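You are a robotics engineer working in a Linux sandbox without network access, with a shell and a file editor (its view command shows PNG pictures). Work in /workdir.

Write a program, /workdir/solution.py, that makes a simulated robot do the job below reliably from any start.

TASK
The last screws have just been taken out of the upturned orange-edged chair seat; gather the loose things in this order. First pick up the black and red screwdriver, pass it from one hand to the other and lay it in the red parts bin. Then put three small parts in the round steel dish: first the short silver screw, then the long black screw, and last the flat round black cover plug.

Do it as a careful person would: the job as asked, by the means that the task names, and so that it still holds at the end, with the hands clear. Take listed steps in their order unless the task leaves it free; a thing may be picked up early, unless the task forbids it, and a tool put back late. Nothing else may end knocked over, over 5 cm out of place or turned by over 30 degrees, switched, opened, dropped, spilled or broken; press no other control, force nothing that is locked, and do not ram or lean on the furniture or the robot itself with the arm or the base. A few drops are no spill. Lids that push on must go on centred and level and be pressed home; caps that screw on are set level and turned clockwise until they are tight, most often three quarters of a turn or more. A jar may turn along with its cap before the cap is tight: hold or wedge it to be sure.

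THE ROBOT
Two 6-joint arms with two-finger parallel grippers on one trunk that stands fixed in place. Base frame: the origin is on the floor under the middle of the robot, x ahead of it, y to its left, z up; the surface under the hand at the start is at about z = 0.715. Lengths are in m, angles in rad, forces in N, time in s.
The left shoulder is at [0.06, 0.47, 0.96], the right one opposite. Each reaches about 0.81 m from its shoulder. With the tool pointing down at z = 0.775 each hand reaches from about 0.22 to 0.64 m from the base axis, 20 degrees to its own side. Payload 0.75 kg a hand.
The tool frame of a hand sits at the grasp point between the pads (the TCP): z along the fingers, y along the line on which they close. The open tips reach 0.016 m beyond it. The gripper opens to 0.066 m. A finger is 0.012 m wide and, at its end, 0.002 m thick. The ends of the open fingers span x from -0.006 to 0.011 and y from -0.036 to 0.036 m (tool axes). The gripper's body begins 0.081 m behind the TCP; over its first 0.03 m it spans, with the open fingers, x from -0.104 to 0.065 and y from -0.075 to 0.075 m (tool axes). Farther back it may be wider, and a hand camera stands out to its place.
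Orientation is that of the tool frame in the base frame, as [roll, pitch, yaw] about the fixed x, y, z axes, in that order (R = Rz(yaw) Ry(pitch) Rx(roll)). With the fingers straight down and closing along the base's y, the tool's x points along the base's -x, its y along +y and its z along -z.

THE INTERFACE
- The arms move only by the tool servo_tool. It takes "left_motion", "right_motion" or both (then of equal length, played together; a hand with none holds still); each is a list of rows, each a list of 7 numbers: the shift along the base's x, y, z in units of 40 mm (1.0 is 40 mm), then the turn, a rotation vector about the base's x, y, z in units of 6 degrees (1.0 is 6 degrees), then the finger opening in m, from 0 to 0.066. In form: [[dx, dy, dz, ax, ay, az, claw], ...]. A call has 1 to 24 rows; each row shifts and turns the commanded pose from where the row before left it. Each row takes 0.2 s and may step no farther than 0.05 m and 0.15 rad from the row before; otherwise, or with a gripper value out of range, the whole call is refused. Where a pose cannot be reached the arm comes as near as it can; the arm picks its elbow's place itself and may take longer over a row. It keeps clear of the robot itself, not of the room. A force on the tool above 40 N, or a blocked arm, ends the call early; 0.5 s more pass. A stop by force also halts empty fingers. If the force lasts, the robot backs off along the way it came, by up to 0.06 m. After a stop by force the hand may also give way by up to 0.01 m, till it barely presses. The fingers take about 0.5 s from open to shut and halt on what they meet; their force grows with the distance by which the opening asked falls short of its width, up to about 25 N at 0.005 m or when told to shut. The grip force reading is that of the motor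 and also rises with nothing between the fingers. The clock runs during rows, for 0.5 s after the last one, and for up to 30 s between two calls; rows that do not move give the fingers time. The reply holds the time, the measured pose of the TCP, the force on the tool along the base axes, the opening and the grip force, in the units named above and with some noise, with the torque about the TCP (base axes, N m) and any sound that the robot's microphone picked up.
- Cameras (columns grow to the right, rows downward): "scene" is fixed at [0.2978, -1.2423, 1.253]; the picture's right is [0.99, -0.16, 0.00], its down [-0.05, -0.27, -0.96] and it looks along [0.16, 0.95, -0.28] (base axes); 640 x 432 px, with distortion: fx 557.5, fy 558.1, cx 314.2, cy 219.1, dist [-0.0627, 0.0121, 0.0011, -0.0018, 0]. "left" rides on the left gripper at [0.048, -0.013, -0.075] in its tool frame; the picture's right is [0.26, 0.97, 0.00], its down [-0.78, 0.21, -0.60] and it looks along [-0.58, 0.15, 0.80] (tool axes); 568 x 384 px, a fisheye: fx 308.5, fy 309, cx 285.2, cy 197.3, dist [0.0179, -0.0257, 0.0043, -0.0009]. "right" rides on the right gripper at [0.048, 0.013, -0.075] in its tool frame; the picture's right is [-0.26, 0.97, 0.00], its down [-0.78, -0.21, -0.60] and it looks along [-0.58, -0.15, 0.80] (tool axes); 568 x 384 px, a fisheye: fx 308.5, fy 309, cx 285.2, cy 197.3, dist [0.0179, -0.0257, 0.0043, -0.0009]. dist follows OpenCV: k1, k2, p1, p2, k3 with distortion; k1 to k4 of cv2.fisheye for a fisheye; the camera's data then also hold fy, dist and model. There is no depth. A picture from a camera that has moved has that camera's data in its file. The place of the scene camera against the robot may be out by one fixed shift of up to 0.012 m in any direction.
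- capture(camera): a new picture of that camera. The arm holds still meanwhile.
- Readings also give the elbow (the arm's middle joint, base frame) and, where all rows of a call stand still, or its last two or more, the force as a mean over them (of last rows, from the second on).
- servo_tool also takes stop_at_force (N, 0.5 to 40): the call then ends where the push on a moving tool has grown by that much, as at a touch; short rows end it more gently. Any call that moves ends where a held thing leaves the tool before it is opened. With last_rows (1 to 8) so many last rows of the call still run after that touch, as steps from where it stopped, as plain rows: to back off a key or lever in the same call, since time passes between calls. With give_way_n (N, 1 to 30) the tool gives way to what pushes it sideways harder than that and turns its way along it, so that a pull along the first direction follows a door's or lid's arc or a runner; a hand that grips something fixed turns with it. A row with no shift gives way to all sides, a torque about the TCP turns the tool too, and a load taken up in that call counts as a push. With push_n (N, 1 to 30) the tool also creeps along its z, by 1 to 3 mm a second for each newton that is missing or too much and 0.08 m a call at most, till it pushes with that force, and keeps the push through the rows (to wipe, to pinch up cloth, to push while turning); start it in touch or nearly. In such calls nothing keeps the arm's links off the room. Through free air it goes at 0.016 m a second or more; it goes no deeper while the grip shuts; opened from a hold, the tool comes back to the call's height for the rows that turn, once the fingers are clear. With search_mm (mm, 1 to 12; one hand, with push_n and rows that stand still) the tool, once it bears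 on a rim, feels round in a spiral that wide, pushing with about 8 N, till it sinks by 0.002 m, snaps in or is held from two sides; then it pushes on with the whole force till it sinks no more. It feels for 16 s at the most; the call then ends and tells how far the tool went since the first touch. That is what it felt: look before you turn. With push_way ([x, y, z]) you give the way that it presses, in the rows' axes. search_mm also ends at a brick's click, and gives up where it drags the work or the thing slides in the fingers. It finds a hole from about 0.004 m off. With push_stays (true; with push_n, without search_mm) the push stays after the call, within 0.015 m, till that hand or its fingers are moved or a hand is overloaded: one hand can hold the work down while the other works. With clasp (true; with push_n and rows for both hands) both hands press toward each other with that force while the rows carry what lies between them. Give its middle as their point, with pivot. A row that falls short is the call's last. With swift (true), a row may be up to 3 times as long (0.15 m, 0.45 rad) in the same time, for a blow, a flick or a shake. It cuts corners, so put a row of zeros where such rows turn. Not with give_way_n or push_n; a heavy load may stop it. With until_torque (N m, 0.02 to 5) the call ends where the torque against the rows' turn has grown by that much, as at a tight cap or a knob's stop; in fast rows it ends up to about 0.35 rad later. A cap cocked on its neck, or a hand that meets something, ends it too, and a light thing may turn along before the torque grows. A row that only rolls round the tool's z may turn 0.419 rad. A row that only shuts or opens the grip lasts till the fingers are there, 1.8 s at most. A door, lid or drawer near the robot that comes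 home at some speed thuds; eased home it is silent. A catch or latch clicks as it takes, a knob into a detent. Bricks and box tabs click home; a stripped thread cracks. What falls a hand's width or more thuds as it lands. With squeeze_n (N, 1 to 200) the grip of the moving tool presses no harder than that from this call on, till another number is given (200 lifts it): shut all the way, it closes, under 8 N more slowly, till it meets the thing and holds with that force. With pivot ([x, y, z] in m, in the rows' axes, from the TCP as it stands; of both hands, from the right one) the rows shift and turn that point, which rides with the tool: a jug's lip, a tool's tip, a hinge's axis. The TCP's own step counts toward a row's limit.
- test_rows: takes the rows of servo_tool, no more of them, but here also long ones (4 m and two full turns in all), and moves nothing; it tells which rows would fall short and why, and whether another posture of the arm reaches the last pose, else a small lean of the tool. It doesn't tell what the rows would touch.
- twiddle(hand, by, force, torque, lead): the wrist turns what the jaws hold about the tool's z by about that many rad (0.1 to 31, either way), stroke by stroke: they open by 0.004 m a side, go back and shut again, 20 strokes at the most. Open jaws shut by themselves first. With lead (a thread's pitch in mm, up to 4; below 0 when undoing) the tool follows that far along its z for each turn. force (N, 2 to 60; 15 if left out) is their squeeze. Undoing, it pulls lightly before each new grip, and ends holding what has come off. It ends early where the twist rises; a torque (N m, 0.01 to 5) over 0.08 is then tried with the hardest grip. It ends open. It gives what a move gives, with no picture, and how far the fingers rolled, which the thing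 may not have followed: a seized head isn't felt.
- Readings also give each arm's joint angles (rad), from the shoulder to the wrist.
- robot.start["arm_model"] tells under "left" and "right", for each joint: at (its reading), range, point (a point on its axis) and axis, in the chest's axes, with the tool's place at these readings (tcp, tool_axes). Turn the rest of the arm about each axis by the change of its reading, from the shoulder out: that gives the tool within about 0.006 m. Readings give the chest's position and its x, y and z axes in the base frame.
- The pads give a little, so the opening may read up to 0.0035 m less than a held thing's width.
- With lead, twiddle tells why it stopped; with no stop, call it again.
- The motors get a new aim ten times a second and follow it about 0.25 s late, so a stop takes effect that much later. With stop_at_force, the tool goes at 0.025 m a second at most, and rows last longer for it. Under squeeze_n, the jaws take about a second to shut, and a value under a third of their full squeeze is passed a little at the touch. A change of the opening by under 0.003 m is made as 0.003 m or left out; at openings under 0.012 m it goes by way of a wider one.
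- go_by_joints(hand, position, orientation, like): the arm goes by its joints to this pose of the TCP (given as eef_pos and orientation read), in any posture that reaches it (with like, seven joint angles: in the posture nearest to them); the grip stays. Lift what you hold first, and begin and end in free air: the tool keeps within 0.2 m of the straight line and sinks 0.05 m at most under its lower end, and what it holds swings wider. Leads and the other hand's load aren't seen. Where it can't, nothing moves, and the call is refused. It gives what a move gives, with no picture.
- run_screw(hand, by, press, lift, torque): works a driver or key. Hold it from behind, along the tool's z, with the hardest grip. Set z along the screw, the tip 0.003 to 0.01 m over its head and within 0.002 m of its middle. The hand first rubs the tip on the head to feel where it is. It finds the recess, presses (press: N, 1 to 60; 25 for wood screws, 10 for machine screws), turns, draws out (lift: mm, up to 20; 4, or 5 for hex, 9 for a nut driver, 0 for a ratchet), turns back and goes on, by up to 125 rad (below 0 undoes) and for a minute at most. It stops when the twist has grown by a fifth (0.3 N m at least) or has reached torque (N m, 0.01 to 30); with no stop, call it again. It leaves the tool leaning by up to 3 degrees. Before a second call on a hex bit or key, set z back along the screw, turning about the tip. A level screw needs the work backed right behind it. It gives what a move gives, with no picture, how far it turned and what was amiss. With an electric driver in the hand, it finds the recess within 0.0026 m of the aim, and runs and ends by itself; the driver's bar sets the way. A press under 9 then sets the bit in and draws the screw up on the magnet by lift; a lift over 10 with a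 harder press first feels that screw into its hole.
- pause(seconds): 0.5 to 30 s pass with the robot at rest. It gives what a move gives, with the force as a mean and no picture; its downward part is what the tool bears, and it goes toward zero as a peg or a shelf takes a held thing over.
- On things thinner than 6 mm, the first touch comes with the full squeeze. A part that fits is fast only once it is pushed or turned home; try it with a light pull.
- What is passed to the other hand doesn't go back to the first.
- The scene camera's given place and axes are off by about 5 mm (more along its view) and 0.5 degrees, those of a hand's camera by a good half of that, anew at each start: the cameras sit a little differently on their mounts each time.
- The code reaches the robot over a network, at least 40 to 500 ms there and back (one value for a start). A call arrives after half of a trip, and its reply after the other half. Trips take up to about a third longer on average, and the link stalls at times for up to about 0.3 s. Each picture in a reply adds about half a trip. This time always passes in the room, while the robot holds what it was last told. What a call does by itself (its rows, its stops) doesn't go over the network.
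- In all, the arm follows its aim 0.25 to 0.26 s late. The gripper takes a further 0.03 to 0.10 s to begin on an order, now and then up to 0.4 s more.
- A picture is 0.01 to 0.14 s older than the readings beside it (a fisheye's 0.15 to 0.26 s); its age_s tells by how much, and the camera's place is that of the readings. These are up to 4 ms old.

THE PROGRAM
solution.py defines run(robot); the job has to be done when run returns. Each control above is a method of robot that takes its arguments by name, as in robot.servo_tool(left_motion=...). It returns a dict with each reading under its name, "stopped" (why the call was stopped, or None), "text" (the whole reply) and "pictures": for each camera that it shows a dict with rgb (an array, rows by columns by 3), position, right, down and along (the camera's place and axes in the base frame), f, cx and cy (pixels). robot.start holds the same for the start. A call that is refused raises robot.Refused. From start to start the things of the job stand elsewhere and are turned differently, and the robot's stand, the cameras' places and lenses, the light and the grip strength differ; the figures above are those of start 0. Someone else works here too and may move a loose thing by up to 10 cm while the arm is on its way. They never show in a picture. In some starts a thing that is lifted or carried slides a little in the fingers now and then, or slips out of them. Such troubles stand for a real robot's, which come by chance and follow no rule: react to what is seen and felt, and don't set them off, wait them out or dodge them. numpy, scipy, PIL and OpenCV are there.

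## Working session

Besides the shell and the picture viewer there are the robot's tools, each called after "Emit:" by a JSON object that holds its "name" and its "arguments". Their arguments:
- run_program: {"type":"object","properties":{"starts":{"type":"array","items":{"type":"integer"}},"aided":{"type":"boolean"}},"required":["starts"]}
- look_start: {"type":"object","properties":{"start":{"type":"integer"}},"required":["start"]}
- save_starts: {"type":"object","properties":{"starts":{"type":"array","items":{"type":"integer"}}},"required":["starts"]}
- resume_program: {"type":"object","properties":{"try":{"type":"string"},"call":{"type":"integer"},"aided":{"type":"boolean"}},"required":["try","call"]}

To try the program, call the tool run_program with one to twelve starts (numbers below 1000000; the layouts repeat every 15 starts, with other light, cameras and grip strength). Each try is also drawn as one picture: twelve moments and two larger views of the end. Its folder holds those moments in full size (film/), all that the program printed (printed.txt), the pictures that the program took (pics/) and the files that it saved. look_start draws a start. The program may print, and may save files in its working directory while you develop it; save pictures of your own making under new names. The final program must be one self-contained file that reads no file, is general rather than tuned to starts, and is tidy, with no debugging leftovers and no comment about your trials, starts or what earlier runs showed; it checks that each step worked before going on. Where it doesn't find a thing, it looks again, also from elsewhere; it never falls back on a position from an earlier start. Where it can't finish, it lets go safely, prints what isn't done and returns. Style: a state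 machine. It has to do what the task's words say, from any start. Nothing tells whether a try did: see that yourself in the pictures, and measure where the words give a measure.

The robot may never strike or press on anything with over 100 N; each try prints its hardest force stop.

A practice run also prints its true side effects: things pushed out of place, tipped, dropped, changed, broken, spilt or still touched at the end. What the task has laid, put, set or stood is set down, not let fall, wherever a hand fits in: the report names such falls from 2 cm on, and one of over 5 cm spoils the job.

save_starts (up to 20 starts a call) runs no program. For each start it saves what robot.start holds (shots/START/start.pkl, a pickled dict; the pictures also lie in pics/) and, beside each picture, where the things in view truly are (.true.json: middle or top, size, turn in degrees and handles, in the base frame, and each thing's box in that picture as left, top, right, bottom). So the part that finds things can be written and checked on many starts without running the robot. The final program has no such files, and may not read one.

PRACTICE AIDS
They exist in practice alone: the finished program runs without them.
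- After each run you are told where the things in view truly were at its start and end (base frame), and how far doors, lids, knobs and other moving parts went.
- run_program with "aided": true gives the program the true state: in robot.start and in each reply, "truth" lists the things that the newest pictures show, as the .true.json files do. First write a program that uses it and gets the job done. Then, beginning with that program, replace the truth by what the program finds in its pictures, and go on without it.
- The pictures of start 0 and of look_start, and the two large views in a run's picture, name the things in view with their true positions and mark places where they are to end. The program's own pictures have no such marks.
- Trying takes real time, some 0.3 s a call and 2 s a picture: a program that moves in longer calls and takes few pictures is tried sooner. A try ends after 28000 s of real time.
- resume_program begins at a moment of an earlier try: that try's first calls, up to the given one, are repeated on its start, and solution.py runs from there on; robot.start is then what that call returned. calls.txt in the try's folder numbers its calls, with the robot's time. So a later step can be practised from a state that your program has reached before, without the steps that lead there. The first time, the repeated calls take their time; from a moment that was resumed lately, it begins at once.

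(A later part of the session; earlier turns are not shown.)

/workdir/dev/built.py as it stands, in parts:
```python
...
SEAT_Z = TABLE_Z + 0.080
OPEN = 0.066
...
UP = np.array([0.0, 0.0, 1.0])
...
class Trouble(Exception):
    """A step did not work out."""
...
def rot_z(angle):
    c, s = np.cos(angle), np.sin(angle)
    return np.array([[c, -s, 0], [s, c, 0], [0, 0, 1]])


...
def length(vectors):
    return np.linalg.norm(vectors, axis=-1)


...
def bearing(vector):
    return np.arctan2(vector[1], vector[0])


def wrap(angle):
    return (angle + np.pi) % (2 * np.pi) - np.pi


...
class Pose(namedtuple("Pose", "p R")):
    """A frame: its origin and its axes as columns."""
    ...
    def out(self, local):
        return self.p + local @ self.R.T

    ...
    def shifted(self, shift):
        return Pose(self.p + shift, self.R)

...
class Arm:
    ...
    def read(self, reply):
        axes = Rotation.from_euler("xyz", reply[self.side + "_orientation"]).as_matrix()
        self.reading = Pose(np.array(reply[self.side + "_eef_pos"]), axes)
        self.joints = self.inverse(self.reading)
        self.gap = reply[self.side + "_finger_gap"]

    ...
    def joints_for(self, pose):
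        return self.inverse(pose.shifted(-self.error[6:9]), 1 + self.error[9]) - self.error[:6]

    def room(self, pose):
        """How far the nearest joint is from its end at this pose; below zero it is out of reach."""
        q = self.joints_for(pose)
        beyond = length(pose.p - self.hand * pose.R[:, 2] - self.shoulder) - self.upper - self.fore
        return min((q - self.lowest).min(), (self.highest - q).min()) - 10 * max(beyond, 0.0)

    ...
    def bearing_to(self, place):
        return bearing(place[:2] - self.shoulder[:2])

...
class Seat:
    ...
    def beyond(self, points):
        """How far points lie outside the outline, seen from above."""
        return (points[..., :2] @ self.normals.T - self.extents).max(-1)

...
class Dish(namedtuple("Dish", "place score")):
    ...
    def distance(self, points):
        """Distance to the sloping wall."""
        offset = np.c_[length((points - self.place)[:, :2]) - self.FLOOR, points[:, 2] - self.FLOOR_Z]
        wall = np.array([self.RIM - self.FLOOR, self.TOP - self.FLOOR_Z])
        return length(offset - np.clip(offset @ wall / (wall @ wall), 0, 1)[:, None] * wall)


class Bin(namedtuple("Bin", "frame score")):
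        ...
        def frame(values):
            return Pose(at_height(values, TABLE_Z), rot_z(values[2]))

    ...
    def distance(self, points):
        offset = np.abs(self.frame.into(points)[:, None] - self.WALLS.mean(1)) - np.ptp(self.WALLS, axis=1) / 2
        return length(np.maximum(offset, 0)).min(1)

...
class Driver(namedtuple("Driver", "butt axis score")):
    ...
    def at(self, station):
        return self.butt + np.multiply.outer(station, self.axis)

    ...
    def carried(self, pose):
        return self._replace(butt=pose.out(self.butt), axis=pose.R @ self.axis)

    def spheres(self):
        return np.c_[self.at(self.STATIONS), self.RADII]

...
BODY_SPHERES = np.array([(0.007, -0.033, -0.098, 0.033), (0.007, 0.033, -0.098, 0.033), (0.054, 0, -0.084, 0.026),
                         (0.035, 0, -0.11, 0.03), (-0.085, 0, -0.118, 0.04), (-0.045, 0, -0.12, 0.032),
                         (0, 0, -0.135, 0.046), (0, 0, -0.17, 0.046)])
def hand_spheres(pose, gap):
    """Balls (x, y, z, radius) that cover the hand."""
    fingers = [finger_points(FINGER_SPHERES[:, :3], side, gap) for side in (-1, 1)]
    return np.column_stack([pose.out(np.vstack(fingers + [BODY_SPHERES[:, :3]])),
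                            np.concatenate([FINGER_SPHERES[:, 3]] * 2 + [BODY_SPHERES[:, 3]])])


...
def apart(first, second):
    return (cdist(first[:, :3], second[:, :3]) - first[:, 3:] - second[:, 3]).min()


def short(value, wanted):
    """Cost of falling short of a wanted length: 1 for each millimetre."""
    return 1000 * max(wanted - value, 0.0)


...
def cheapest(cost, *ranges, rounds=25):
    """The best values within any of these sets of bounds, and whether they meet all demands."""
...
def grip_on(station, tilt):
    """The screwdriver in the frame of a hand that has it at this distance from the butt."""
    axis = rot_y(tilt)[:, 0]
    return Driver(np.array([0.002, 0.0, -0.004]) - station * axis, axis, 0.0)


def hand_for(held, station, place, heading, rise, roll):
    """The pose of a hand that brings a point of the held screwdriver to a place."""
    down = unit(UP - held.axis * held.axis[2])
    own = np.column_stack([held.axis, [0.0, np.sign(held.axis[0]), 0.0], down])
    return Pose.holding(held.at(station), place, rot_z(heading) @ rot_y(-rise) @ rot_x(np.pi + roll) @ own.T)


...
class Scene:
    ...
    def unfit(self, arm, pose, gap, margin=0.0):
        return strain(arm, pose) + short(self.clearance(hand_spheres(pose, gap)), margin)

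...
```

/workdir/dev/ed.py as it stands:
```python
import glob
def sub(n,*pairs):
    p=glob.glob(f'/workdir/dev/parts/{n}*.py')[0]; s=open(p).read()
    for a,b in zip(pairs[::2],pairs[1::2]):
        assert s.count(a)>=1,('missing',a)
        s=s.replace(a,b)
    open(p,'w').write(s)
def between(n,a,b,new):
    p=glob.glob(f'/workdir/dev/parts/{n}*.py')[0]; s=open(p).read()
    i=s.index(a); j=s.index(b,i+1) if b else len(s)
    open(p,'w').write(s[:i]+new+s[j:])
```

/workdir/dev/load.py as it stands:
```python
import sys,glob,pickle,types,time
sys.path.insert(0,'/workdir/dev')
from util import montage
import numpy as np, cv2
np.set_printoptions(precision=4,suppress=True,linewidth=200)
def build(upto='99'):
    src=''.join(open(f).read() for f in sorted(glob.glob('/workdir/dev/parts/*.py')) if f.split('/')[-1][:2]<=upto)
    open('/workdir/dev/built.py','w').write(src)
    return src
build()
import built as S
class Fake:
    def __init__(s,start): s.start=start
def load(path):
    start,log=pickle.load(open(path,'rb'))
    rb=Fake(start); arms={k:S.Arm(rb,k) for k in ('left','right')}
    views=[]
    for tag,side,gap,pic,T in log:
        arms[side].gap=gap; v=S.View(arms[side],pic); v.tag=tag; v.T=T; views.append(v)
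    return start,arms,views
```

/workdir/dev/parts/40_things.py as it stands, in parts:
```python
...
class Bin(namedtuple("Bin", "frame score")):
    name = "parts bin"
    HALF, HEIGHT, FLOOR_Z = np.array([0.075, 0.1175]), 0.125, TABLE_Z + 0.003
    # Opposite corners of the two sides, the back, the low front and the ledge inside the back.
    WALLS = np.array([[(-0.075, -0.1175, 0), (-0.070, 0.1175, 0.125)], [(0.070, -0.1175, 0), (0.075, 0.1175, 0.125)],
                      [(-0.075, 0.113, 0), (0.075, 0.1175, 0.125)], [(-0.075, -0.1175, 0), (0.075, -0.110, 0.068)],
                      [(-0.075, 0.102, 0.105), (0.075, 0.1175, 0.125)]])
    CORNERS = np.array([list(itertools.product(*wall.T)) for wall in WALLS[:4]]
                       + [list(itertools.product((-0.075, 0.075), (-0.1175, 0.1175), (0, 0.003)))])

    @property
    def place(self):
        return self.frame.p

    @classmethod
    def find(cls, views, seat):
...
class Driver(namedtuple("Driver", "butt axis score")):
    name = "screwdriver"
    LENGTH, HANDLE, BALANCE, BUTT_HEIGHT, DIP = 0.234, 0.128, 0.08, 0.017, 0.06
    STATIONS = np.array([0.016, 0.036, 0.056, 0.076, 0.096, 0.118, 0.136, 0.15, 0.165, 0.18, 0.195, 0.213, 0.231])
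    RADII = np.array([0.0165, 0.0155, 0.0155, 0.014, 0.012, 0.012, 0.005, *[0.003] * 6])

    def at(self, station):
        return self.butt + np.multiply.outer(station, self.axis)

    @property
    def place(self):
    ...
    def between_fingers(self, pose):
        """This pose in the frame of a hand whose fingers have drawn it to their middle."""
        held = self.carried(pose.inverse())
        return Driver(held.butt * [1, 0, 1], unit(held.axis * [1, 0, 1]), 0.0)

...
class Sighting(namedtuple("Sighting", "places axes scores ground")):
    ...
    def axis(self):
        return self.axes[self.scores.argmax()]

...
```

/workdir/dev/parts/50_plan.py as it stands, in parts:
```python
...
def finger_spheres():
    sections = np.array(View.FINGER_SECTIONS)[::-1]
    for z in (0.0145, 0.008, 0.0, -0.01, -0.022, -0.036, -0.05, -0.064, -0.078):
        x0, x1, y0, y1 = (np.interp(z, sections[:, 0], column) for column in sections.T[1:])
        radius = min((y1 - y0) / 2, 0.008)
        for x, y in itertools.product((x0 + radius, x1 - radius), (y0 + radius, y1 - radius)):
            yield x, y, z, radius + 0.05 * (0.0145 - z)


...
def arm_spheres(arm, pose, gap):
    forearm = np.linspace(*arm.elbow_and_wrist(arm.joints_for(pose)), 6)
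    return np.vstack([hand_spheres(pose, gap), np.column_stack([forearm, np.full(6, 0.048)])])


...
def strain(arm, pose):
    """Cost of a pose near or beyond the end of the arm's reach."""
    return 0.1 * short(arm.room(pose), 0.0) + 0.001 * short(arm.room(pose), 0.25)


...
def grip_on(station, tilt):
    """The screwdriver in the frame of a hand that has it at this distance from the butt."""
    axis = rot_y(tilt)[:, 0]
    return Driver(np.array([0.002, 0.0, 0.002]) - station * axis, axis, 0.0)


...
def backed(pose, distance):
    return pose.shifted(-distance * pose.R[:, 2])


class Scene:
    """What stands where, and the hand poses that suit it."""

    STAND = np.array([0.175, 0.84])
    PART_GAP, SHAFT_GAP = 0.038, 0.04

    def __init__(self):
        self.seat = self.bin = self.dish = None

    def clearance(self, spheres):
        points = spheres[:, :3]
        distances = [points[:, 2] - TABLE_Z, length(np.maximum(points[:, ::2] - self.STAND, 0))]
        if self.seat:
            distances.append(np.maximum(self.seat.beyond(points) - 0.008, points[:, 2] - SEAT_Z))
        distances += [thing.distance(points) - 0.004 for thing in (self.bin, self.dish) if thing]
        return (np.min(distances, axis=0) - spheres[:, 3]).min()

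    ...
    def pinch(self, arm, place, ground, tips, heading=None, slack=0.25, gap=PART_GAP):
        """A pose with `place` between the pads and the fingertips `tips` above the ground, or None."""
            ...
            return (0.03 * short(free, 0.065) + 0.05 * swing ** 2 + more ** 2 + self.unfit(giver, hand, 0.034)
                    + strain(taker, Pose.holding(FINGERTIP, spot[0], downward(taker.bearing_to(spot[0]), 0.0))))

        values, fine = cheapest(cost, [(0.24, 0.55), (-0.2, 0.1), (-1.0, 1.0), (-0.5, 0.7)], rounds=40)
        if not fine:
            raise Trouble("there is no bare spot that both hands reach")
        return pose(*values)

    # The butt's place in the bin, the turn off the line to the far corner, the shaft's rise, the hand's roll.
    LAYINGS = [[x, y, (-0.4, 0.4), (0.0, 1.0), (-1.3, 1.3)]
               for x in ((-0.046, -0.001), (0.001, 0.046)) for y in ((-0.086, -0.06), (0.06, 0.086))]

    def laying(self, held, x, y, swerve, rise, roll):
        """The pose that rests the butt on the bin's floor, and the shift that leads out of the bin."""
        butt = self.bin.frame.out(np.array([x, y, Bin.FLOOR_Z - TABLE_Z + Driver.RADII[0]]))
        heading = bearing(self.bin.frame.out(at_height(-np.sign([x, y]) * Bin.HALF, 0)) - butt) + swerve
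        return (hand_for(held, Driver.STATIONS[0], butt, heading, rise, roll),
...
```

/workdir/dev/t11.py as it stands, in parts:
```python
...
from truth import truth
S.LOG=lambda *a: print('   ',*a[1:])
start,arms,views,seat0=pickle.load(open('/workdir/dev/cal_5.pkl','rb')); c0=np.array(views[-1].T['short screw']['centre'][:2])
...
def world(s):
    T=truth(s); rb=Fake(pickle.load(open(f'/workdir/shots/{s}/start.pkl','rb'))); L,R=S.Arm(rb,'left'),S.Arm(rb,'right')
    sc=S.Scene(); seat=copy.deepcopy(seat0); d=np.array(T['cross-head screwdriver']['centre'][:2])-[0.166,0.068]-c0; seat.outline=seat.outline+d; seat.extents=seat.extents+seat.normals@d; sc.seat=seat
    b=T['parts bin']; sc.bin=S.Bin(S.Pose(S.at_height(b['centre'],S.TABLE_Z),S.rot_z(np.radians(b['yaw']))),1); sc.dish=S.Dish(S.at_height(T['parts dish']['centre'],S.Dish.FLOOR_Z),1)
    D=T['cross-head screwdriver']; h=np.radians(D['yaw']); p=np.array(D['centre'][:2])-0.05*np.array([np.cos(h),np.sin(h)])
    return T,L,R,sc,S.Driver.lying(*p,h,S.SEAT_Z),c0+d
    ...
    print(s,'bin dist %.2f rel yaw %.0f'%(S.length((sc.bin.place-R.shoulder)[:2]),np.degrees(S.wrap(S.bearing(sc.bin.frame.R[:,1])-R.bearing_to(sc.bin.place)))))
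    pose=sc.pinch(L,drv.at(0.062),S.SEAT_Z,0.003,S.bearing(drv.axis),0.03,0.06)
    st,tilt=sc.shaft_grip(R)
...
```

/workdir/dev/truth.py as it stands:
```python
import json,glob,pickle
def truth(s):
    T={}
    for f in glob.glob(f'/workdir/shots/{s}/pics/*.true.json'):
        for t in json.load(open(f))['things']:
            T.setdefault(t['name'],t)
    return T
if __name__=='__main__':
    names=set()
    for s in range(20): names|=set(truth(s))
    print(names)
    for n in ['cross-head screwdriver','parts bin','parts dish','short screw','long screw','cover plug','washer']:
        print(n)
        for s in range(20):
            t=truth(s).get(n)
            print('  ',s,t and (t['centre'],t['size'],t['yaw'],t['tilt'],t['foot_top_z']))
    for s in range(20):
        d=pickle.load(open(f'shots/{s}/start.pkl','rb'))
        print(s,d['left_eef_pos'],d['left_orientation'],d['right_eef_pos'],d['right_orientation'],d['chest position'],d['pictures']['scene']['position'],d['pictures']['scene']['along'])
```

View /workdir/runs/011_start13/hand.png

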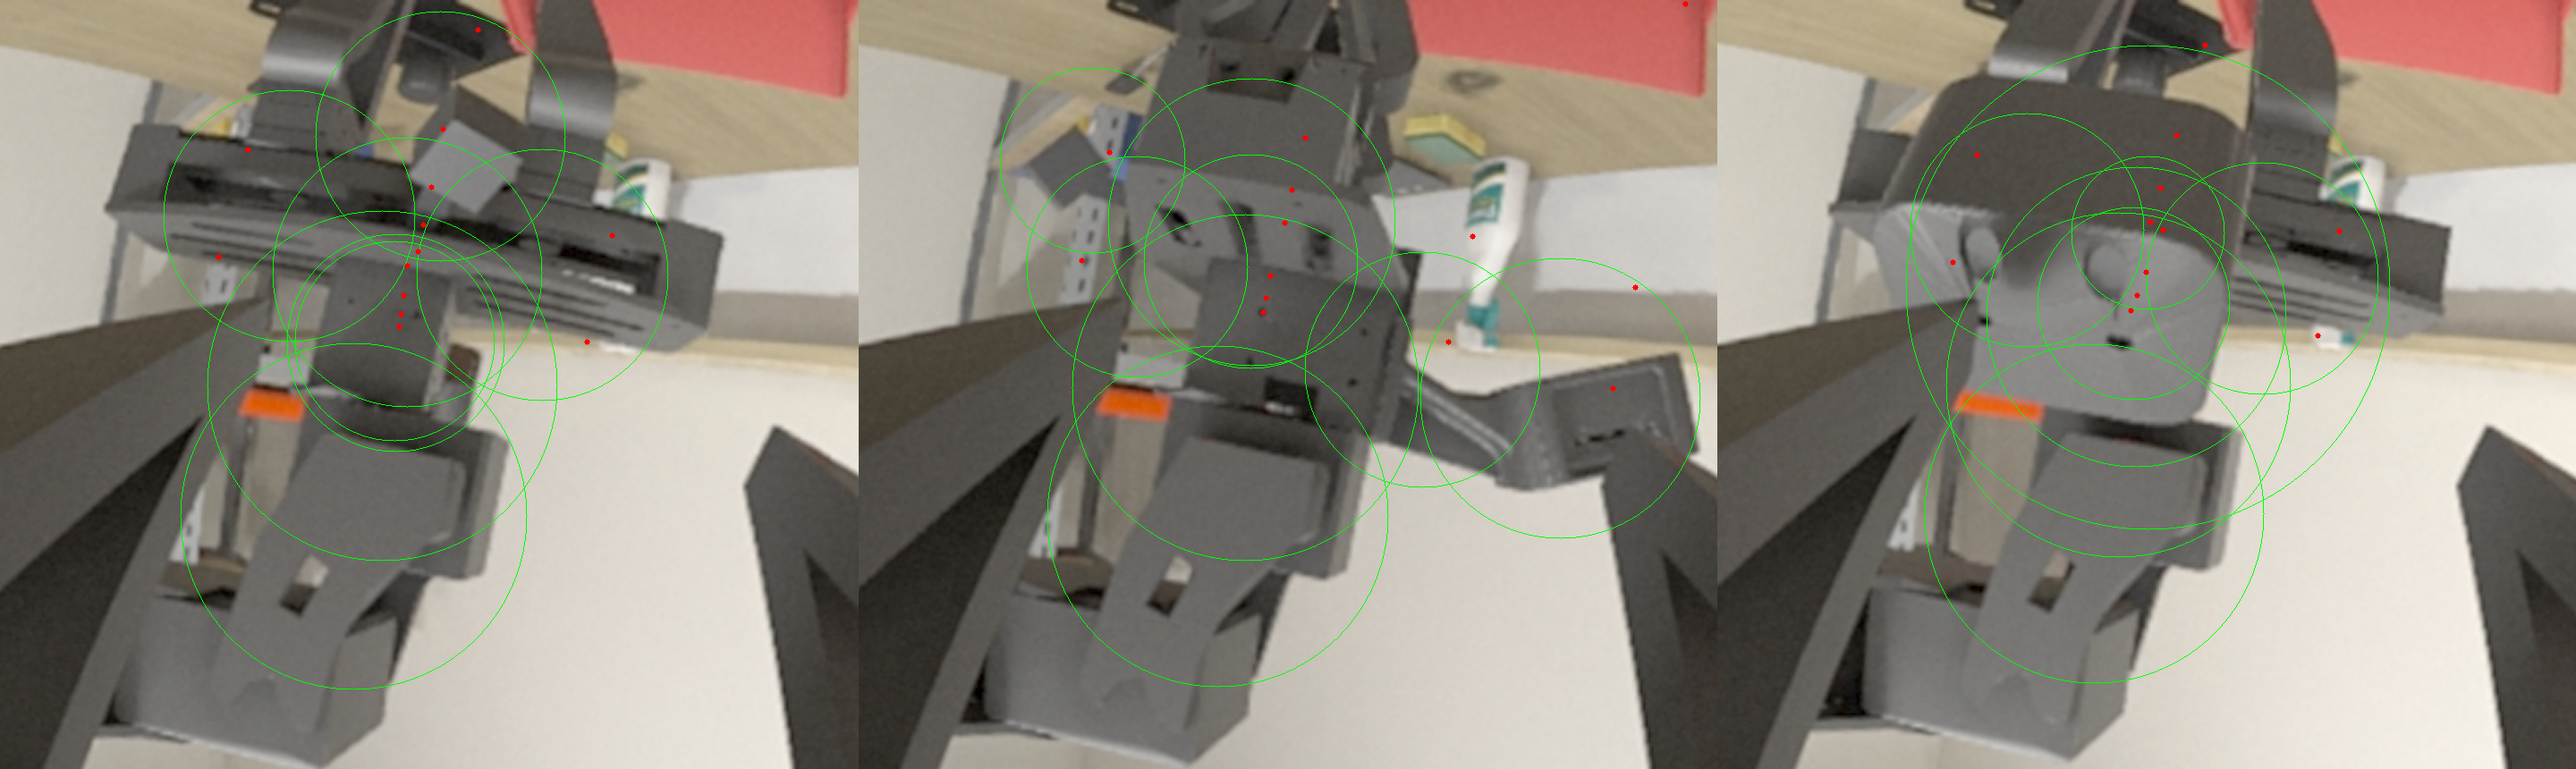

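```bash
cd /workdir/dev && python - <<'EOF'
from ed import *
between('50','BODY_SPHERES =','\n\ndef hand_spheres','''BODY_SPHERES = np.array([(x, y, -0.091, 0.013) for x in (-0.009, 0.008, 0.024) for y in np.linspace(-0.066, 0.066, 8)]
                        + [(0.055, -0.015, -0.084, 0.016), (0.055, 0.015, -0.084, 0.016), (-0.05, 0, -0.135, 0.026),
                           (-0.09, 0, -0.125, 0.038), (0, 0, -0.125, 0.036), (0, 0, -0.17, 0.046)])
''')
EOF
cat > t12.py <<'EOF'
from t11 import *
from built import *
def lay(sc,R,station,tilt,x,y,lift,heading,rise,roll,verbose=False):
    held=grip_on(station,tilt); B=sc.bin
    butt=B.frame.out(np.array([x,y,0.0195+lift]))
    hand=hand_for(held,0.016,butt,heading+bearing(B.frame.R[:,0]),rise,roll)
    way=rot_z(heading)[:2,0]; runs=(np.array([0.07,0.11])-np.sign(way)*[x,y])/np.abs(way); wall=runs.argmin(); run=runs[wall]
    top=(0.068 if wall==1 and way[1]<0 else 0.125)-0.0165
    if np.hypot(run,top)<0.195:
        r0=np.arctan2(top,run); sk=abs(way[1-wall]); sa=np.sin(r0)*sk/np.sqrt(1-np.cos(r0)**2*sk**2)
        extra=3*sa**2+4*(0.195-np.hypot(run,top))+0.1*short(np.hypot(run,top),0.14)+short(rise,r0)*0.1
    else: r0=-0.06; extra=0.012*short(run,0.224)
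    drop=lift+0.1*(np.sin(rise)-np.sin(r0))
    d=held.carried(hand); gap=np.interp(station,Driver.STATIONS[:6],2*Driver.RADII[:6])+0.012
    c=40*drop+extra+0.1*roll**2+short((B.distance(d.at(Driver.STATIONS))-Driver.RADII).min(),0.006)+sc.unfit(R,hand,gap,0.002)+short(apart(held.spheres(),BODY_SPHERES),0.008)
    if verbose: print('   cost %.2f drop %.3f r0 %.2f'%(c,drop,r0),'st %.3f tilt %.2f xy %.3f %.3f lift %.3f head %.0f rise %.2f roll %.2f lean %.2f room %.2f'%(station,tilt,x,y,lift,np.degrees(heading),rise,roll,np.arccos(-hand.R[2,2]),R.room(hand)))
    return c
S.LOG=lambda *a:None
if __name__=='__main__':
  for s in map(int,sys.argv[1:]):
    T,L,R,sc,drv,sh=world(s); t=time.time()
    print(s,'bin dist %.2f rel yaw %.0f'%(S.length((sc.bin.place-R.shoulder)[:2]),np.degrees(S.wrap(S.bearing(sc.bin.frame.R[:,1])-R.bearing_to(sc.bin.place)))))
    f=lambda *v: lay(sc,R,*v)
    tilts=[(-1.0,1.0),(np.pi-1.0,np.pi+1.0)]
    for st in ((0.02,0.065),(0.10,0.125)):
        v,_=cheapest(f,*[[st,t,sorted((sx*0.02,sx*0.047)),sorted((sy*0.07,sy*0.088)),(0,0.03),tuple(np.arctan2(-sy*0.2,-sx*0.117)+np.array([-0.15,0.15])),(-0.15,0.5),(-1.0,1.0)] for t in tilts for sx in (-1,1) for sy in (-1,1)],rounds=30)
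        lay(sc,R,*v,verbose=True)
    v,_=cheapest(f,*[[(0.06,0.125),t,(-0.047,0.047),(-0.088,0.088),(0,0.02),(h-0.6,h+0.6),(0.2,1.1),(-1.3,1.3)] for t in tilts for h in np.arange(4)*np.pi/2],rounds=40)
    lay(sc,R,*v,verbose=True)
    sys.stdout.flush()
EOF
export OMP_NUM_THREADS=1; (time python t12.py 0 1 2 3 4 5 6 7 > o1.txt) 2>&1 | grep real & python t12.py 8 9 10 11 12 13 14 > o2.txt; wait; cat o1.txt o2.txt
```

```text
real	3m48.494s
0 bin dist 0.66 rel yaw -84
   cost 13.57 drop 0.017 r0 -0.06 st 0.021 tilt -0.35 xy 0.046 -0.083 lift 0.026 head 118 rise -0.15 roll 0.54 lean 0.56 room 0.16
   cost 3.90 drop 0.078 r0 -0.06 st 0.124 tilt 2.86 xy 0.022 0.082 lift 0.026 head -120 rise 0.48 roll -0.50 lean 0.50 room 0.00
   cost 0.30 drop 0.002 r0 0.75 st 0.114 tilt 0.00 xy 0.046 -0.061 lift 0.000 head 181 rise 0.77 roll 0.16 lean 0.78 room 0.17
1 bin dist 0.74 rel yaw 94
   cost 16.27 drop 0.033 r0 -0.06 st 0.023 tilt -0.32 xy -0.047 -0.086 lift 0.029 head 60 rise -0.02 roll -0.83 lean 0.87 room 0.01
   cost 17.72 drop 0.057 r0 -0.06 st 0.125 tilt 0.52 xy 0.027 0.082 lift 0.024 head -115 rise 0.27 roll 1.00 lean 0.94 room 0.01
   cost 1.39 drop 0.025 r0 0.75 st 0.125 tilt 2.97 xy -0.046 0.022 lift 0.004 head 2 rise 1.10 roll 0.00 lean 0.93 room 0.01
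2 bin dist 0.62 rel yaw 3
   cost 6.51 drop 0.083 r0 -0.06 st 0.065 tilt 0.44 xy -0.023 -0.079 lift 0.029 head 56 rise 0.50 roll 0.02 lean 0.06 room 0.18
   cost 2.14 drop 0.049 r0 -0.06 st 0.124 tilt 0.79 xy -0.047 0.082 lift 0.000 head -57 rise 0.44 roll 0.54 lean 0.55 room 0.26
   cost 0.21 drop 0.002 r0 0.75 st 0.119 tilt 0.30 xy 0.046 -0.083 lift 0.000 head 179 rise 0.77 roll -0.05 lean 0.48 room 0.28
3 bin dist 0.64 rel yaw 105
   cost 14.76 drop 0.021 r0 -0.06 st 0.021 tilt 4.12 xy -0.045 0.087 lift 0.004 head -61 rise 0.11 roll 0.16 lean 1.10 room 0.10
   cost 3.23 drop 0.070 r0 -0.06 st 0.125 tilt 0.54 xy -0.028 -0.076 lift 0.022 head 62 rise 0.44 roll -0.47 lean 0.43 room 0.02
   cost 0.26 drop 0.002 r0 0.75 st 0.111 tilt 0.09 xy -0.046 0.004 lift 0.000 head 2 rise 0.78 roll -0.05 lean 0.69 room 0.22
4 bin dist 0.64 rel yaw -93
   cost 12.97 drop 0.024 r0 -0.06 st 0.027 tilt 3.89 xy 0.044 -0.087 lift 0.029 head 118 rise -0.11 roll 0.61 lean 0.84 room 0.21
   cost 3.30 drop 0.070 r0 -0.06 st 0.125 tilt 0.40 xy 0.020 -0.076 lift 0.019 head 116 rise 0.46 roll 0.42 lean 0.39 room 0.02
   cost 0.36 drop 0.002 r0 0.85 st 0.089 tilt 0.21 xy 0.025 -0.049 lift 0.000 head 180 rise 0.88 roll -0.03 lean 0.68 room 0.19
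5 bin dist 0.65 rel yaw 38
   cost 6.90 drop 0.084 r0 -0.06 st 0.065 tilt 2.64 xy 0.046 -0.084 lift 0.030 head 124 rise 0.50 roll -0.33 lean 0.29 room 0.12
   cost 2.44 drop 0.051 r0 -0.06 st 0.121 tilt 0.80 xy 0.034 0.075 lift 0.000 head -119 rise 0.46 roll -0.56 lean 0.56 room 0.04
   cost 0.21 drop 0.001 r0 0.75 st 0.112 tilt 2.73 xy -0.046 -0.079 lift 0.000 head -2 rise 0.77 roll 0.16 lean 0.39 room 0.28
6 bin dist 0.67 rel yaw -13
   cost 4.39 drop 0.081 r0 -0.06 st 0.063 tilt 0.79 xy 0.025 0.079 lift 0.028 head -125 rise 0.49 roll -0.98 lean 0.82 room 0.01
   cost 2.00 drop 0.044 r0 -0.06 st 0.123 tilt 0.79 xy -0.045 0.079 lift 0.001 head -58 rise 0.38 roll 0.68 lean 0.69 room 0.10
   cost 0.21 drop 0.002 r0 0.75 st 0.121 tilt 2.81 xy 0.046 -0.075 lift 0.000 head 181 rise 0.77 roll -0.26 lean 0.49 room 0.25
7 bin dist 0.61 rel yaw -62
   cost 6.82 drop 0.084 r0 -0.06 st 0.064 tilt 0.66 xy -0.041 -0.079 lift 0.030 head 63 rise 0.50 roll 0.26 lean 0.27 room 0.12
   cost 2.34 drop 0.052 r0 -0.06 st 0.123 tilt 0.79 xy 0.043 0.080 lift 0.001 head -122 rise 0.46 roll -0.43 lean 0.47 room 0.10
   cost 0.21 drop 0.002 r0 0.75 st 0.101 tilt 0.31 xy 0.046 -0.017 lift 0.000 head 181 rise 0.77 roll -0.08 lean 0.47 room 0.27
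8 bin dist 0.72 rel yaw 3
   cost 9.28 drop 0.082 r0 -0.06 st 0.064 tilt 0.13 xy 0.028 -0.081 lift 0.028 head 126 rise 0.50 roll -0.27 lean 0.44 room 0.02
   cost 2.45 drop 0.054 r0 -0.06 st 0.125 tilt 0.77 xy 0.046 0.081 lift 0.020 head -121 rise 0.28 roll -0.70 lean 0.76 room 0.00
   cost 0.24 drop 0.001 r0 0.75 st 0.119 tilt 2.82 xy -0.046 -0.085 lift 0.000 head -0 rise 0.77 roll 0.56 lean 0.65 room 0.25
9 bin dist 0.55 rel yaw -118
   cost 6.39 drop 0.084 r0 -0.06 st 0.064 tilt 2.57 xy -0.022 -0.070 lift 0.030 head 57 rise 0.50 roll -0.08 lean 0.10 room 0.30
   cost 2.29 drop 0.057 r0 -0.06 st 0.125 tilt 0.45 xy -0.046 0.084 lift 0.004 head -59 rise 0.49 roll 0.05 lean 0.06 room 0.35
   cost 0.17 drop 0.004 r0 0.59 st 0.120 tilt 2.61 xy 0.032 -0.051 lift 0.000 head 95 rise 0.63 roll -0.36 lean 0.32 room 0.25
10 bin dist 0.65 rel yaw 101
   cost 13.60 drop 0.018 r0 -0.06 st 0.021 tilt -0.48 xy -0.046 -0.087 lift 0.025 head 62 rise -0.13 roll -0.43 lean 0.54 room 0.12
   cost 3.53 drop 0.075 r0 -0.06 st 0.123 tilt 0.48 xy -0.024 -0.072 lift 0.025 head 62 rise 0.45 roll -0.52 lean 0.47 room 0.02
   cost 0.37 drop 0.004 r0 0.75 st 0.114 tilt 0.03 xy -0.045 0.039 lift 0.002 head 5 rise 0.77 roll 0.12 lean 0.75 room 0.19
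11 bin dist 0.55 rel yaw -109
   cost 6.71 drop 0.082 r0 -0.06 st 0.064 tilt 2.68 xy -0.022 0.074 lift 0.029 head -58 rise 0.49 roll -0.02 lean 0.04 room 0.27
   cost 2.31 drop 0.055 r0 -0.06 st 0.124 tilt 2.46 xy -0.044 -0.085 lift 0.005 head 58 rise 0.46 roll -0.30 lean 0.34 room 0.24
   cost 0.15 drop 0.004 r0 0.59 st 0.123 tilt 0.67 xy -0.013 -0.051 lift 0.000 head 92 rise 0.63 roll 0.20 lean 0.16 room 0.33
12 bin dist 0.58 rel yaw -101
   cost 6.46 drop 0.083 r0 -0.06 st 0.065 tilt 0.71 xy -0.023 0.080 lift 0.029 head -59 rise 0.50 roll 0.13 lean 0.23 room 0.10
   cost 2.34 drop 0.052 r0 -0.06 st 0.124 tilt 0.65 xy 0.043 -0.084 lift 0.001 head 123 rise 0.47 roll 0.33 lean 0.33 room 0.18
   cost 0.18 drop 0.004 r0 0.59 st 0.116 tilt 2.57 xy -0.018 -0.051 lift 0.000 head 94 rise 0.64 roll 0.38 lean 0.32 room 0.28
13 bin dist 0.62 rel yaw -153
   cost 4.29 drop 0.083 r0 -0.06 st 0.061 tilt 0.80 xy 0.024 -0.087 lift 0.029 head 125 rise 0.50 roll 0.90 lean 0.77 room 0.09
   cost 2.36 drop 0.055 r0 -0.06 st 0.124 tilt 2.41 xy 0.043 -0.085 lift 0.004 head 121 rise 0.47 roll 0.34 lean 0.38 room 0.17
   cost 0.22 drop 0.004 r0 0.59 st 0.122 tilt 0.80 xy -0.006 -0.050 lift 0.001 head 97 rise 0.64 roll 0.27 lean 0.26 room 0.22
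14 bin dist 0.55 rel yaw 139
   cost 5.54 drop 0.083 r0 -0.06 st 0.065 tilt 0.76 xy 0.026 -0.077 lift 0.029 head 125 rise 0.50 roll 0.18 lean 0.30 room 0.26
   cost 2.33 drop 0.057 r0 -0.06 st 0.124 tilt 2.39 xy -0.039 -0.085 lift 0.006 head 61 rise 0.47 roll -0.36 lean 0.40 room 0.39
   cost 0.16 drop 0.004 r0 0.59 st 0.118 tilt 2.43 xy -0.017 -0.051 lift 0.000 head 88 rise 0.64 roll 0.26 lean 0.21 room 0.29
```

```bash
cd /workdir/dev && python - <<'EOF'
from ed import *
sub('50','''        radius = min((y1 - y0) / 2, 0.008)
        for x, y in itertools.product((x0 + radius, x1 - radius), (y0 + radius, y1 - radius)):''','''        radius = min((y1 - y0) / 2, 0.008)
        for x, y in itertools.product((x0 + radius, x1 - radius), (y0 + radius, min(y1, 0.031) - radius)):''',
 'Driver(np.array([0.002, 0.0, 0.002]) - station','Driver(np.array([0.002, 0.0, 0.004]) - station',
 'PART_GAP, SHAFT_GAP = 0.038, 0.04','PART_GAP, NECK_GAP = 0.038, 0.055')
between('50',"    # The butt's place in the bin",None,'''    # For each edge of the bin: where along it the shaft rests, how far off the butt lies and how askew;
    # then how much steeper than at rest the screwdriver is let go, and the hand's roll about it.
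    LAYINGS = [[(edge, edge + 0.1), (-along, along), runs, (-0.3, 0.3), (0.02, 0.32), (-1.2, 1.2)] for edge, (along, runs)
               in enumerate([(0.05, (0.18, 0.196)), (0.05, (0.13, 0.156))] + [(0.085, (0.085, 0.12))] * 2)]

    def laying(self, held, edge, along, run, skew, steeper, roll):
        """The pose that rests the butt on the bin's floor and the shaft on an edge, and the shift that leads out."""
        facing, inner, top = Bin.EDGES[int(edge)]
        frame = Pose(self.bin.place + (0.003 + Driver.RADII[0]) * UP, self.bin.frame.R @ rot_z(facing))
        butt = frame.out([inner, along, 0.0] - run * rot_z(skew)[:, 0])
        rise = np.arctan2(top - Driver.RADII[0], run) + steeper
        return (hand_for(held, Driver.STATIONS[0], butt, bearing(frame.R[:, 0]) + skew, rise, roll),
                0.35 * (frame.p - butt) + 0.14 * UP)

    def laying_cost(self, arm, held, *values):
        (hand, out), (_, along, run, skew, steeper, roll) = self.laying(held, *values), values
        driver = held.carried(hand)
        rest = np.arcsin(driver.axis[2]) - steeper
        fall, overhang = 0.1 * (driver.axis[2] - np.sin(rest)), 0.218 - run / np.cos(rest)
        return (35 * fall + 0.12 * short(0.014, fall) + 1.2 * rest + 8 * overhang + skew ** 2 + 10 * along ** 2 + 0.1 * roll ** 2 - 1
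                + 0.3 * short((self.bin.distance(driver.at(Driver.STATIONS)) - Driver.RADII)[:6].min(), 0.008)
                + self.unfit(arm, hand, 0.036, 0.001) + self.unfit(arm, backed(hand, 0.025), 0.036)
                + self.unfit(arm, hand.shifted(0.3 * out), 0.036) + strain(arm, hand.shifted(out)))

    def plan_laying(self, arm, held):
        values, fine = cheapest(lambda *values: self.laying_cost(arm, held, *values), *self.LAYINGS, rounds=35)
        if not fine:
            raise Trouble("the hand cannot get the screwdriver down into the bin")
        return self.laying(held, *values)

    def neck_grip(self, arm):
        """The hold on the handle's neck that sets the screwdriver down best in the bin."""
        def cost(tilt, *values):
            return 0.2 * np.sin(tilt) ** 2 + 0.05 * (tilt > 1.5) + self.laying_cost(arm, grip_on(Driver.NECK, tilt), *values)

        ranges = [[tilts] + bounds for tilts in ((-0.4, 0.7), (np.pi - 0.7, np.pi + 0.4)) for bounds in self.LAYINGS]
        return grip_on(Driver.NECK, cheapest(cost, *ranges, rounds=30)[0][0])

    def meeting(self, giver, held, taker, wanted):
        """Poses of both hands for the handover, low over the seat."""
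        def poses(x, y, z, heading, rise, roll, spread):
            return [hand_for(grip, Driver.NECK, np.array([x, y, z]), heading, rise, roll + side * spread / 2)
                    for grip, side in ((held, -1), (wanted, 1))]

        def cost(*values):
            give, take = poses(*values)
            driver, (z, _, rise, _, spread) = held.carried(give), values[2:]
            between = apart(arm_spheres(giver, give, OPEN), arm_spheres(taker, take, self.NECK_GAP))
            return (4 * (z - SEAT_Z) + rise ** 2 + 0.5 * (abs(spread) - 1.6) ** 2
                    + 0.004 * short(-self.seat.beyond(driver.at(np.array([0.03, 0.16]))).max(), 0.07)
                    + 0.02 * taker.joints_for(take)[5] ** 2 + short(self.clearance(driver.spheres()), 0.035)
                    + self.unfit(giver, give, OPEN, 0.03) + self.unfit(taker, take, self.NECK_GAP, 0.03)
                    + strain(taker, backed(take, -0.02)) + short(between, 0.014) + 0.02 * short(between, 0.03))

        values, fine = cheapest(cost, *([(0.3, 0.62), (-0.15, 0.2), (SEAT_Z + 0.05, SEAT_Z + 0.2), (way - 1.2, way + 1.2),
                                         (-0.5, 0.5), (-0.6, 0.6), spreads]
                                        for way, spreads in ((0.0, (1.0, 2.4)), (np.pi, (-2.4, -1.0)))), rounds=50)
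        if not fine:
            raise Trouble("the hands cannot meet")
        return poses(*values)
''')
sub('40','''    CORNERS = np.array([list''','''    # The inner top edges of the front, the back and the sides: bearing and distance from the middle, and height.
    EDGES = [(-np.pi / 2, 0.110, 0.068), (np.pi / 2, 0.102, 0.125), (0.0, 0.07, 0.125), (np.pi, 0.07, 0.125)]
    CORNERS = np.array([list''','LENGTH, HANDLE, BALANCE, BUTT_HEIGHT, DIP = 0.234, 0.128,','LENGTH, NECK, BALANCE, BUTT_HEIGHT, DIP = 0.234, 0.122,')
EOF
python - <<'EOF'
s=open('/workdir/dev/t11.py').read()
i=s.index("    pose=sc.pinch")
s=s[:i]+'''    for st in (0.045,0.065,0.12):
        pose=sc.pinch(L,drv.at(st),S.SEAT_Z,0.003,S.bearing(drv.axis),0.03,0.06)
        if pose: break
    print('   st',st,'dist %.3f'%S.length((drv.at(0.045)-L.shoulder)[:2]))
    w=sc.neck_grip(R)
    try: sc.meeting(L,drv.between_fingers(pose) if st<0.1 else S.grip_on(0.045,0.4),R,w)
    except Exception as e: print('   ',e)
    print('    t',round(time.time()-t),flush=True)
'''
open('/workdir/dev/t11.py','w').write(s.replace("print('   ',*a[1:])","print('   ',a[1].split('.')[1],*a[2:])"))
EOF
export OMP_NUM_THREADS=1; python t11.py 0 1 2 3 4 5 6 7 > o1.txt & sleep 2; python t11.py 8 9 10 11 12 13 14 > o2.txt; wait; cat o1.txt o2.txt
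```

```text
0 bin dist 0.66 rel yaw -84
    pinch 0.45 [0.481 0.476] 532
   st 0.045 dist 0.667
    neck_grip 0.59 [-0.063  3.043  0.027  0.115  0.01   0.021  0.22 ] 3038
    meeting 0.78 [ 0.466  0.056  0.862  2.845 -0.061 -0.043 -2.22 ] 4900
    t 26
1 bin dist 0.74 rel yaw 94
    pinch 0.38 [0.42  0.448] 448
   st 0.045 dist 0.659
    neck_grip 7.19 [0.118 2.045 0.036 0.089 0.017 0.316 0.102] 3038
    meeting 0.75 [ 0.459  0.077  0.861  2.968  0.021 -0.123 -2.065] 3822
    t 25
2 bin dist 0.62 rel yaw 3
    pinch 0.32 [0.56  0.395] 504
   st 0.045 dist 0.641
    neck_grip -0.25 [ 0.52   0.024 -0.022  0.183 -0.137  0.023 -0.077] 3038
    meeting 0.61 [ 0.514  0.016  0.863  3.337  0.061 -0.152 -1.91 ] 4998
    t 26
3 bin dist 0.64 rel yaw 105
    pinch 0.51 [0.486 0.509] 476
   st 0.045 dist 0.674
    neck_grip 0.32 [ 0.66   1.074 -0.014  0.153  0.039  0.024 -0.531] 3038
    meeting 1.01 [ 0.51   0.04   0.879  3.217  0.16  -0.198 -2.36 ] 4998
    t 27
4 bin dist 0.64 rel yaw -93
    pinch 0.36 [0.581 0.416] 476
   st 0.045 dist 0.648
    neck_grip 0.33 [ 0.561  1.014  0.011  0.155 -0.08   0.025  0.522] 3038
    meeting 0.65 [ 0.516  0.017  0.863  3.333  0.067 -0.163 -1.901] 4998
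    t 26
5 bin dist 0.65 rel yaw 38
    pinch 0.39 [0.594 0.43 ] 476
   st 0.045 dist 0.652
    neck_grip 0.15 [ 2.504  0.076 -0.029  0.185 -0.29   0.041 -0.073] 3038
    meeting 0.65 [ 0.431  0.057  0.86   2.767 -0.016  0.035 -1.974] 4998
    t 27
6 bin dist 0.67 rel yaw -13
    pinch 53.64 [0.205 0.72 ] 532
    pinch 20.78 [0.14 0.72] 588
    pinch 0.52 [0.41 0.53] 364
   st 0.12 dist 0.752
    neck_grip 0.31 [ 0.696  0.078 -0.028  0.18  -0.262  0.062 -0.125] 3038
    meeting 1.23 [ 0.52   0.048  0.875  3.244  0.103 -0.209 -2.244] 4998
    t 29
7 bin dist 0.61 rel yaw -62
    pinch 0.18 [0.425 0.346] 448
   st 0.045 dist 0.622
    neck_grip 0.06 [0.165 1.086 0.009 0.156 0.015 0.022 0.285] 3038
    meeting 0.56 [ 0.433  0.098  0.861  3.082  0.015 -0.103 -2.086] 4704
    t 27
8 bin dist 0.72 rel yaw 3
    pinch 0.48 [0.475 0.495] 420
   st 0.045 dist 0.672
    neck_grip 0.52 [ 0.123  2.039 -0.062  0.117  0.17   0.021  0.617] 3038
    meeting 0.92 [ 0.481  0.051  0.869  2.952 -0.03  -0.032 -2.365] 4508
    t 26
9 bin dist 0.55 rel yaw -118
    pinch 44.15 [0.026 0.72 ] 728
    pinch 19.39 [0.242 0.72 ] 616
    pinch 1.0 [0.729 0.72 ] 728
   st 0.12 dist 0.738
    neck_grip -0.49 [ 0.202  0.043  0.004  0.196 -0.001  0.02   0.009] 3038
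    meeting 0.82 [ 0.522  0.046  0.866  3.159  0.009 -0.056 -2.255] 4998
    t 27
10 bin dist 0.65 rel yaw 101
    pinch 0.08 [0.388 0.268] 448
   st 0.045 dist 0.598
    neck_grip 0.51 [ 0.64   1.059 -0.011  0.147  0.114  0.036 -0.587] 3038
    meeting 0.6 [ 0.399  0.141  0.88   3.605  0.068  0.276 -1.88 ] 4998
    t 26
11 bin dist 0.55 rel yaw -109
    pinch 0.15 [0.429 0.333] 448
   st 0.045 dist 0.615
    neck_grip -0.44 [ 0.198  0.031  0.001  0.195 -0.092  0.021  0.006] 3038
    meeting 0.53 [ 0.422  0.099  0.86   3.163 -0.007 -0.084 -2.056] 4998
    t 27
12 bin dist 0.58 rel yaw -101
    pinch 0.04 [0.467 0.156] 504
   st 0.045 dist 0.578
    neck_grip -0.17 [ 0.295  0.041  0.009  0.196  0.042  0.079 -0.099] 3038
    meeting 0.28 [ 0.389  0.112  0.857  3.376 -0.011 -0.114 -1.766] 4998
    t 26
13 bin dist 0.62 rel yaw -153
    pinch 0.09 [0.442 0.287] 420
   st 0.045 dist 0.600
    neck_grip 0.16 [0.673 1.055 0.024 0.156 0.161 0.022 0.467] 3038
    meeting 0.5 [ 0.382  0.112  0.858  3.914 -0.062  0.11  -1.862] 4998
    t 26
14 bin dist 0.55 rel yaw 139
    pinch 4.13 [0.468 0.72 ] 588
    pinch 0.69 [0.594 0.649] 504
   st 0.065 dist 0.703
    neck_grip -0.41 [ 0.17   0.073 -0.01   0.193  0.021  0.024 -0.011] 3038
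    meeting 6.37 [ 0.515  0.002  0.873  3.009  0.019 -0.058 -2.4  ] 4998
    the hands cannot meet
    t 28
```

```bash
cd /workdir/dev && cat > t13.py <<'EOF'
from t11 import *
from built import *
T,L,R,sc,drv,sh=world(1)
def show(held,*values):
    arm=R;self=sc
    (hand, out), (_, along, run, skew, steeper, roll) = self.laying(held, *values), values
    driver = held.carried(hand); rest = np.arcsin(driver.axis[2]) - steeper
    print('      fall %.3f rest %.2f'%(0.1 * (driver.axis[2] - np.sin(rest)),rest),'room',[round(arm.room(h),3) for h in (hand,hand.shifted(.3*out),hand.shifted(out))],'clear',[round(sc.clearance(hand_spheres(h,0.036)),4) for h in (hand,backed(hand,.025),hand.shifted(.3*out))],'lean',np.arccos(-hand.R[2,2]).round(2),arm.joints_for(hand))
for st in eval(sys.argv[1]):
  for tilts in ((-0.7,0.7),(np.pi-0.7,np.pi+0.7)):
    def cost(tilt,*v): return sc.laying_cost(R,grip_on(st,tilt),*v)
    cost.__qualname__='a.%s'%st
    v,_=cheapest(cost,[tilts,(2,2.1),(-0.085,0.085),(0.045,0.12),(-0.45,0.45),(0.02,0.4),(-1.2,1.2)],rounds=70)
    show(grip_on(st,v[0]),*v[1:])
EOF
export OMP_NUM_THREADS=1; python t13.py '(0.122,0.128)'
```

```text
    0 2.67 [ 0.286  2.07   0.041  0.083  0.05   0.4   -0.188] 6958
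      fall 0.017 rest 0.92 room [np.float64(0.0), np.float64(0.065), np.float64(0.052)] clear [np.float64(0.001), np.float64(0.0061), np.float64(0.0292)] lean 1.04 [ 0.4027  1.1215  0.7814 -0.6461  0.2571 -2.4742]
    0 5.85 [ 2.924  2.067  0.022  0.096 -0.109  0.4    0.188] 6958
      fall 0.020 rest 0.85 room [np.float64(0.019), np.float64(0.075), np.float64(0.0)] clear [np.float64(-0.0019), np.float64(0.0007), np.float64(0.0186)] lean 1.04 [ 0.3058  1.1032  0.8133  0.6864  0.2507 -0.6961]
    0 2.39 [ 0.227  2.064  0.036  0.074  0.002  0.4   -0.175] 6370
      fall 0.015 rest 0.97 room [np.float64(-0.0), np.float64(0.025), np.float64(0.182)] clear [np.float64(0.0012), np.float64(0.0048), np.float64(0.0199)] lean 1.15 [ 0.4097  1.1217  0.8252 -1.2857  0.2006 -1.8113]
    0 4.33 [ 2.982  2.059  0.045  0.104 -0.02   0.4    0.14 ] 5488
      fall 0.021 rest 0.80 room [np.float64(0.039), np.float64(0.094), np.float64(0.0)] clear [np.float64(-0.0003), np.float64(0.0041), np.float64(0.0216)] lean 1.05 [ 0.3259  1.0794  0.8546  0.8033  0.2389 -0.8309]
```

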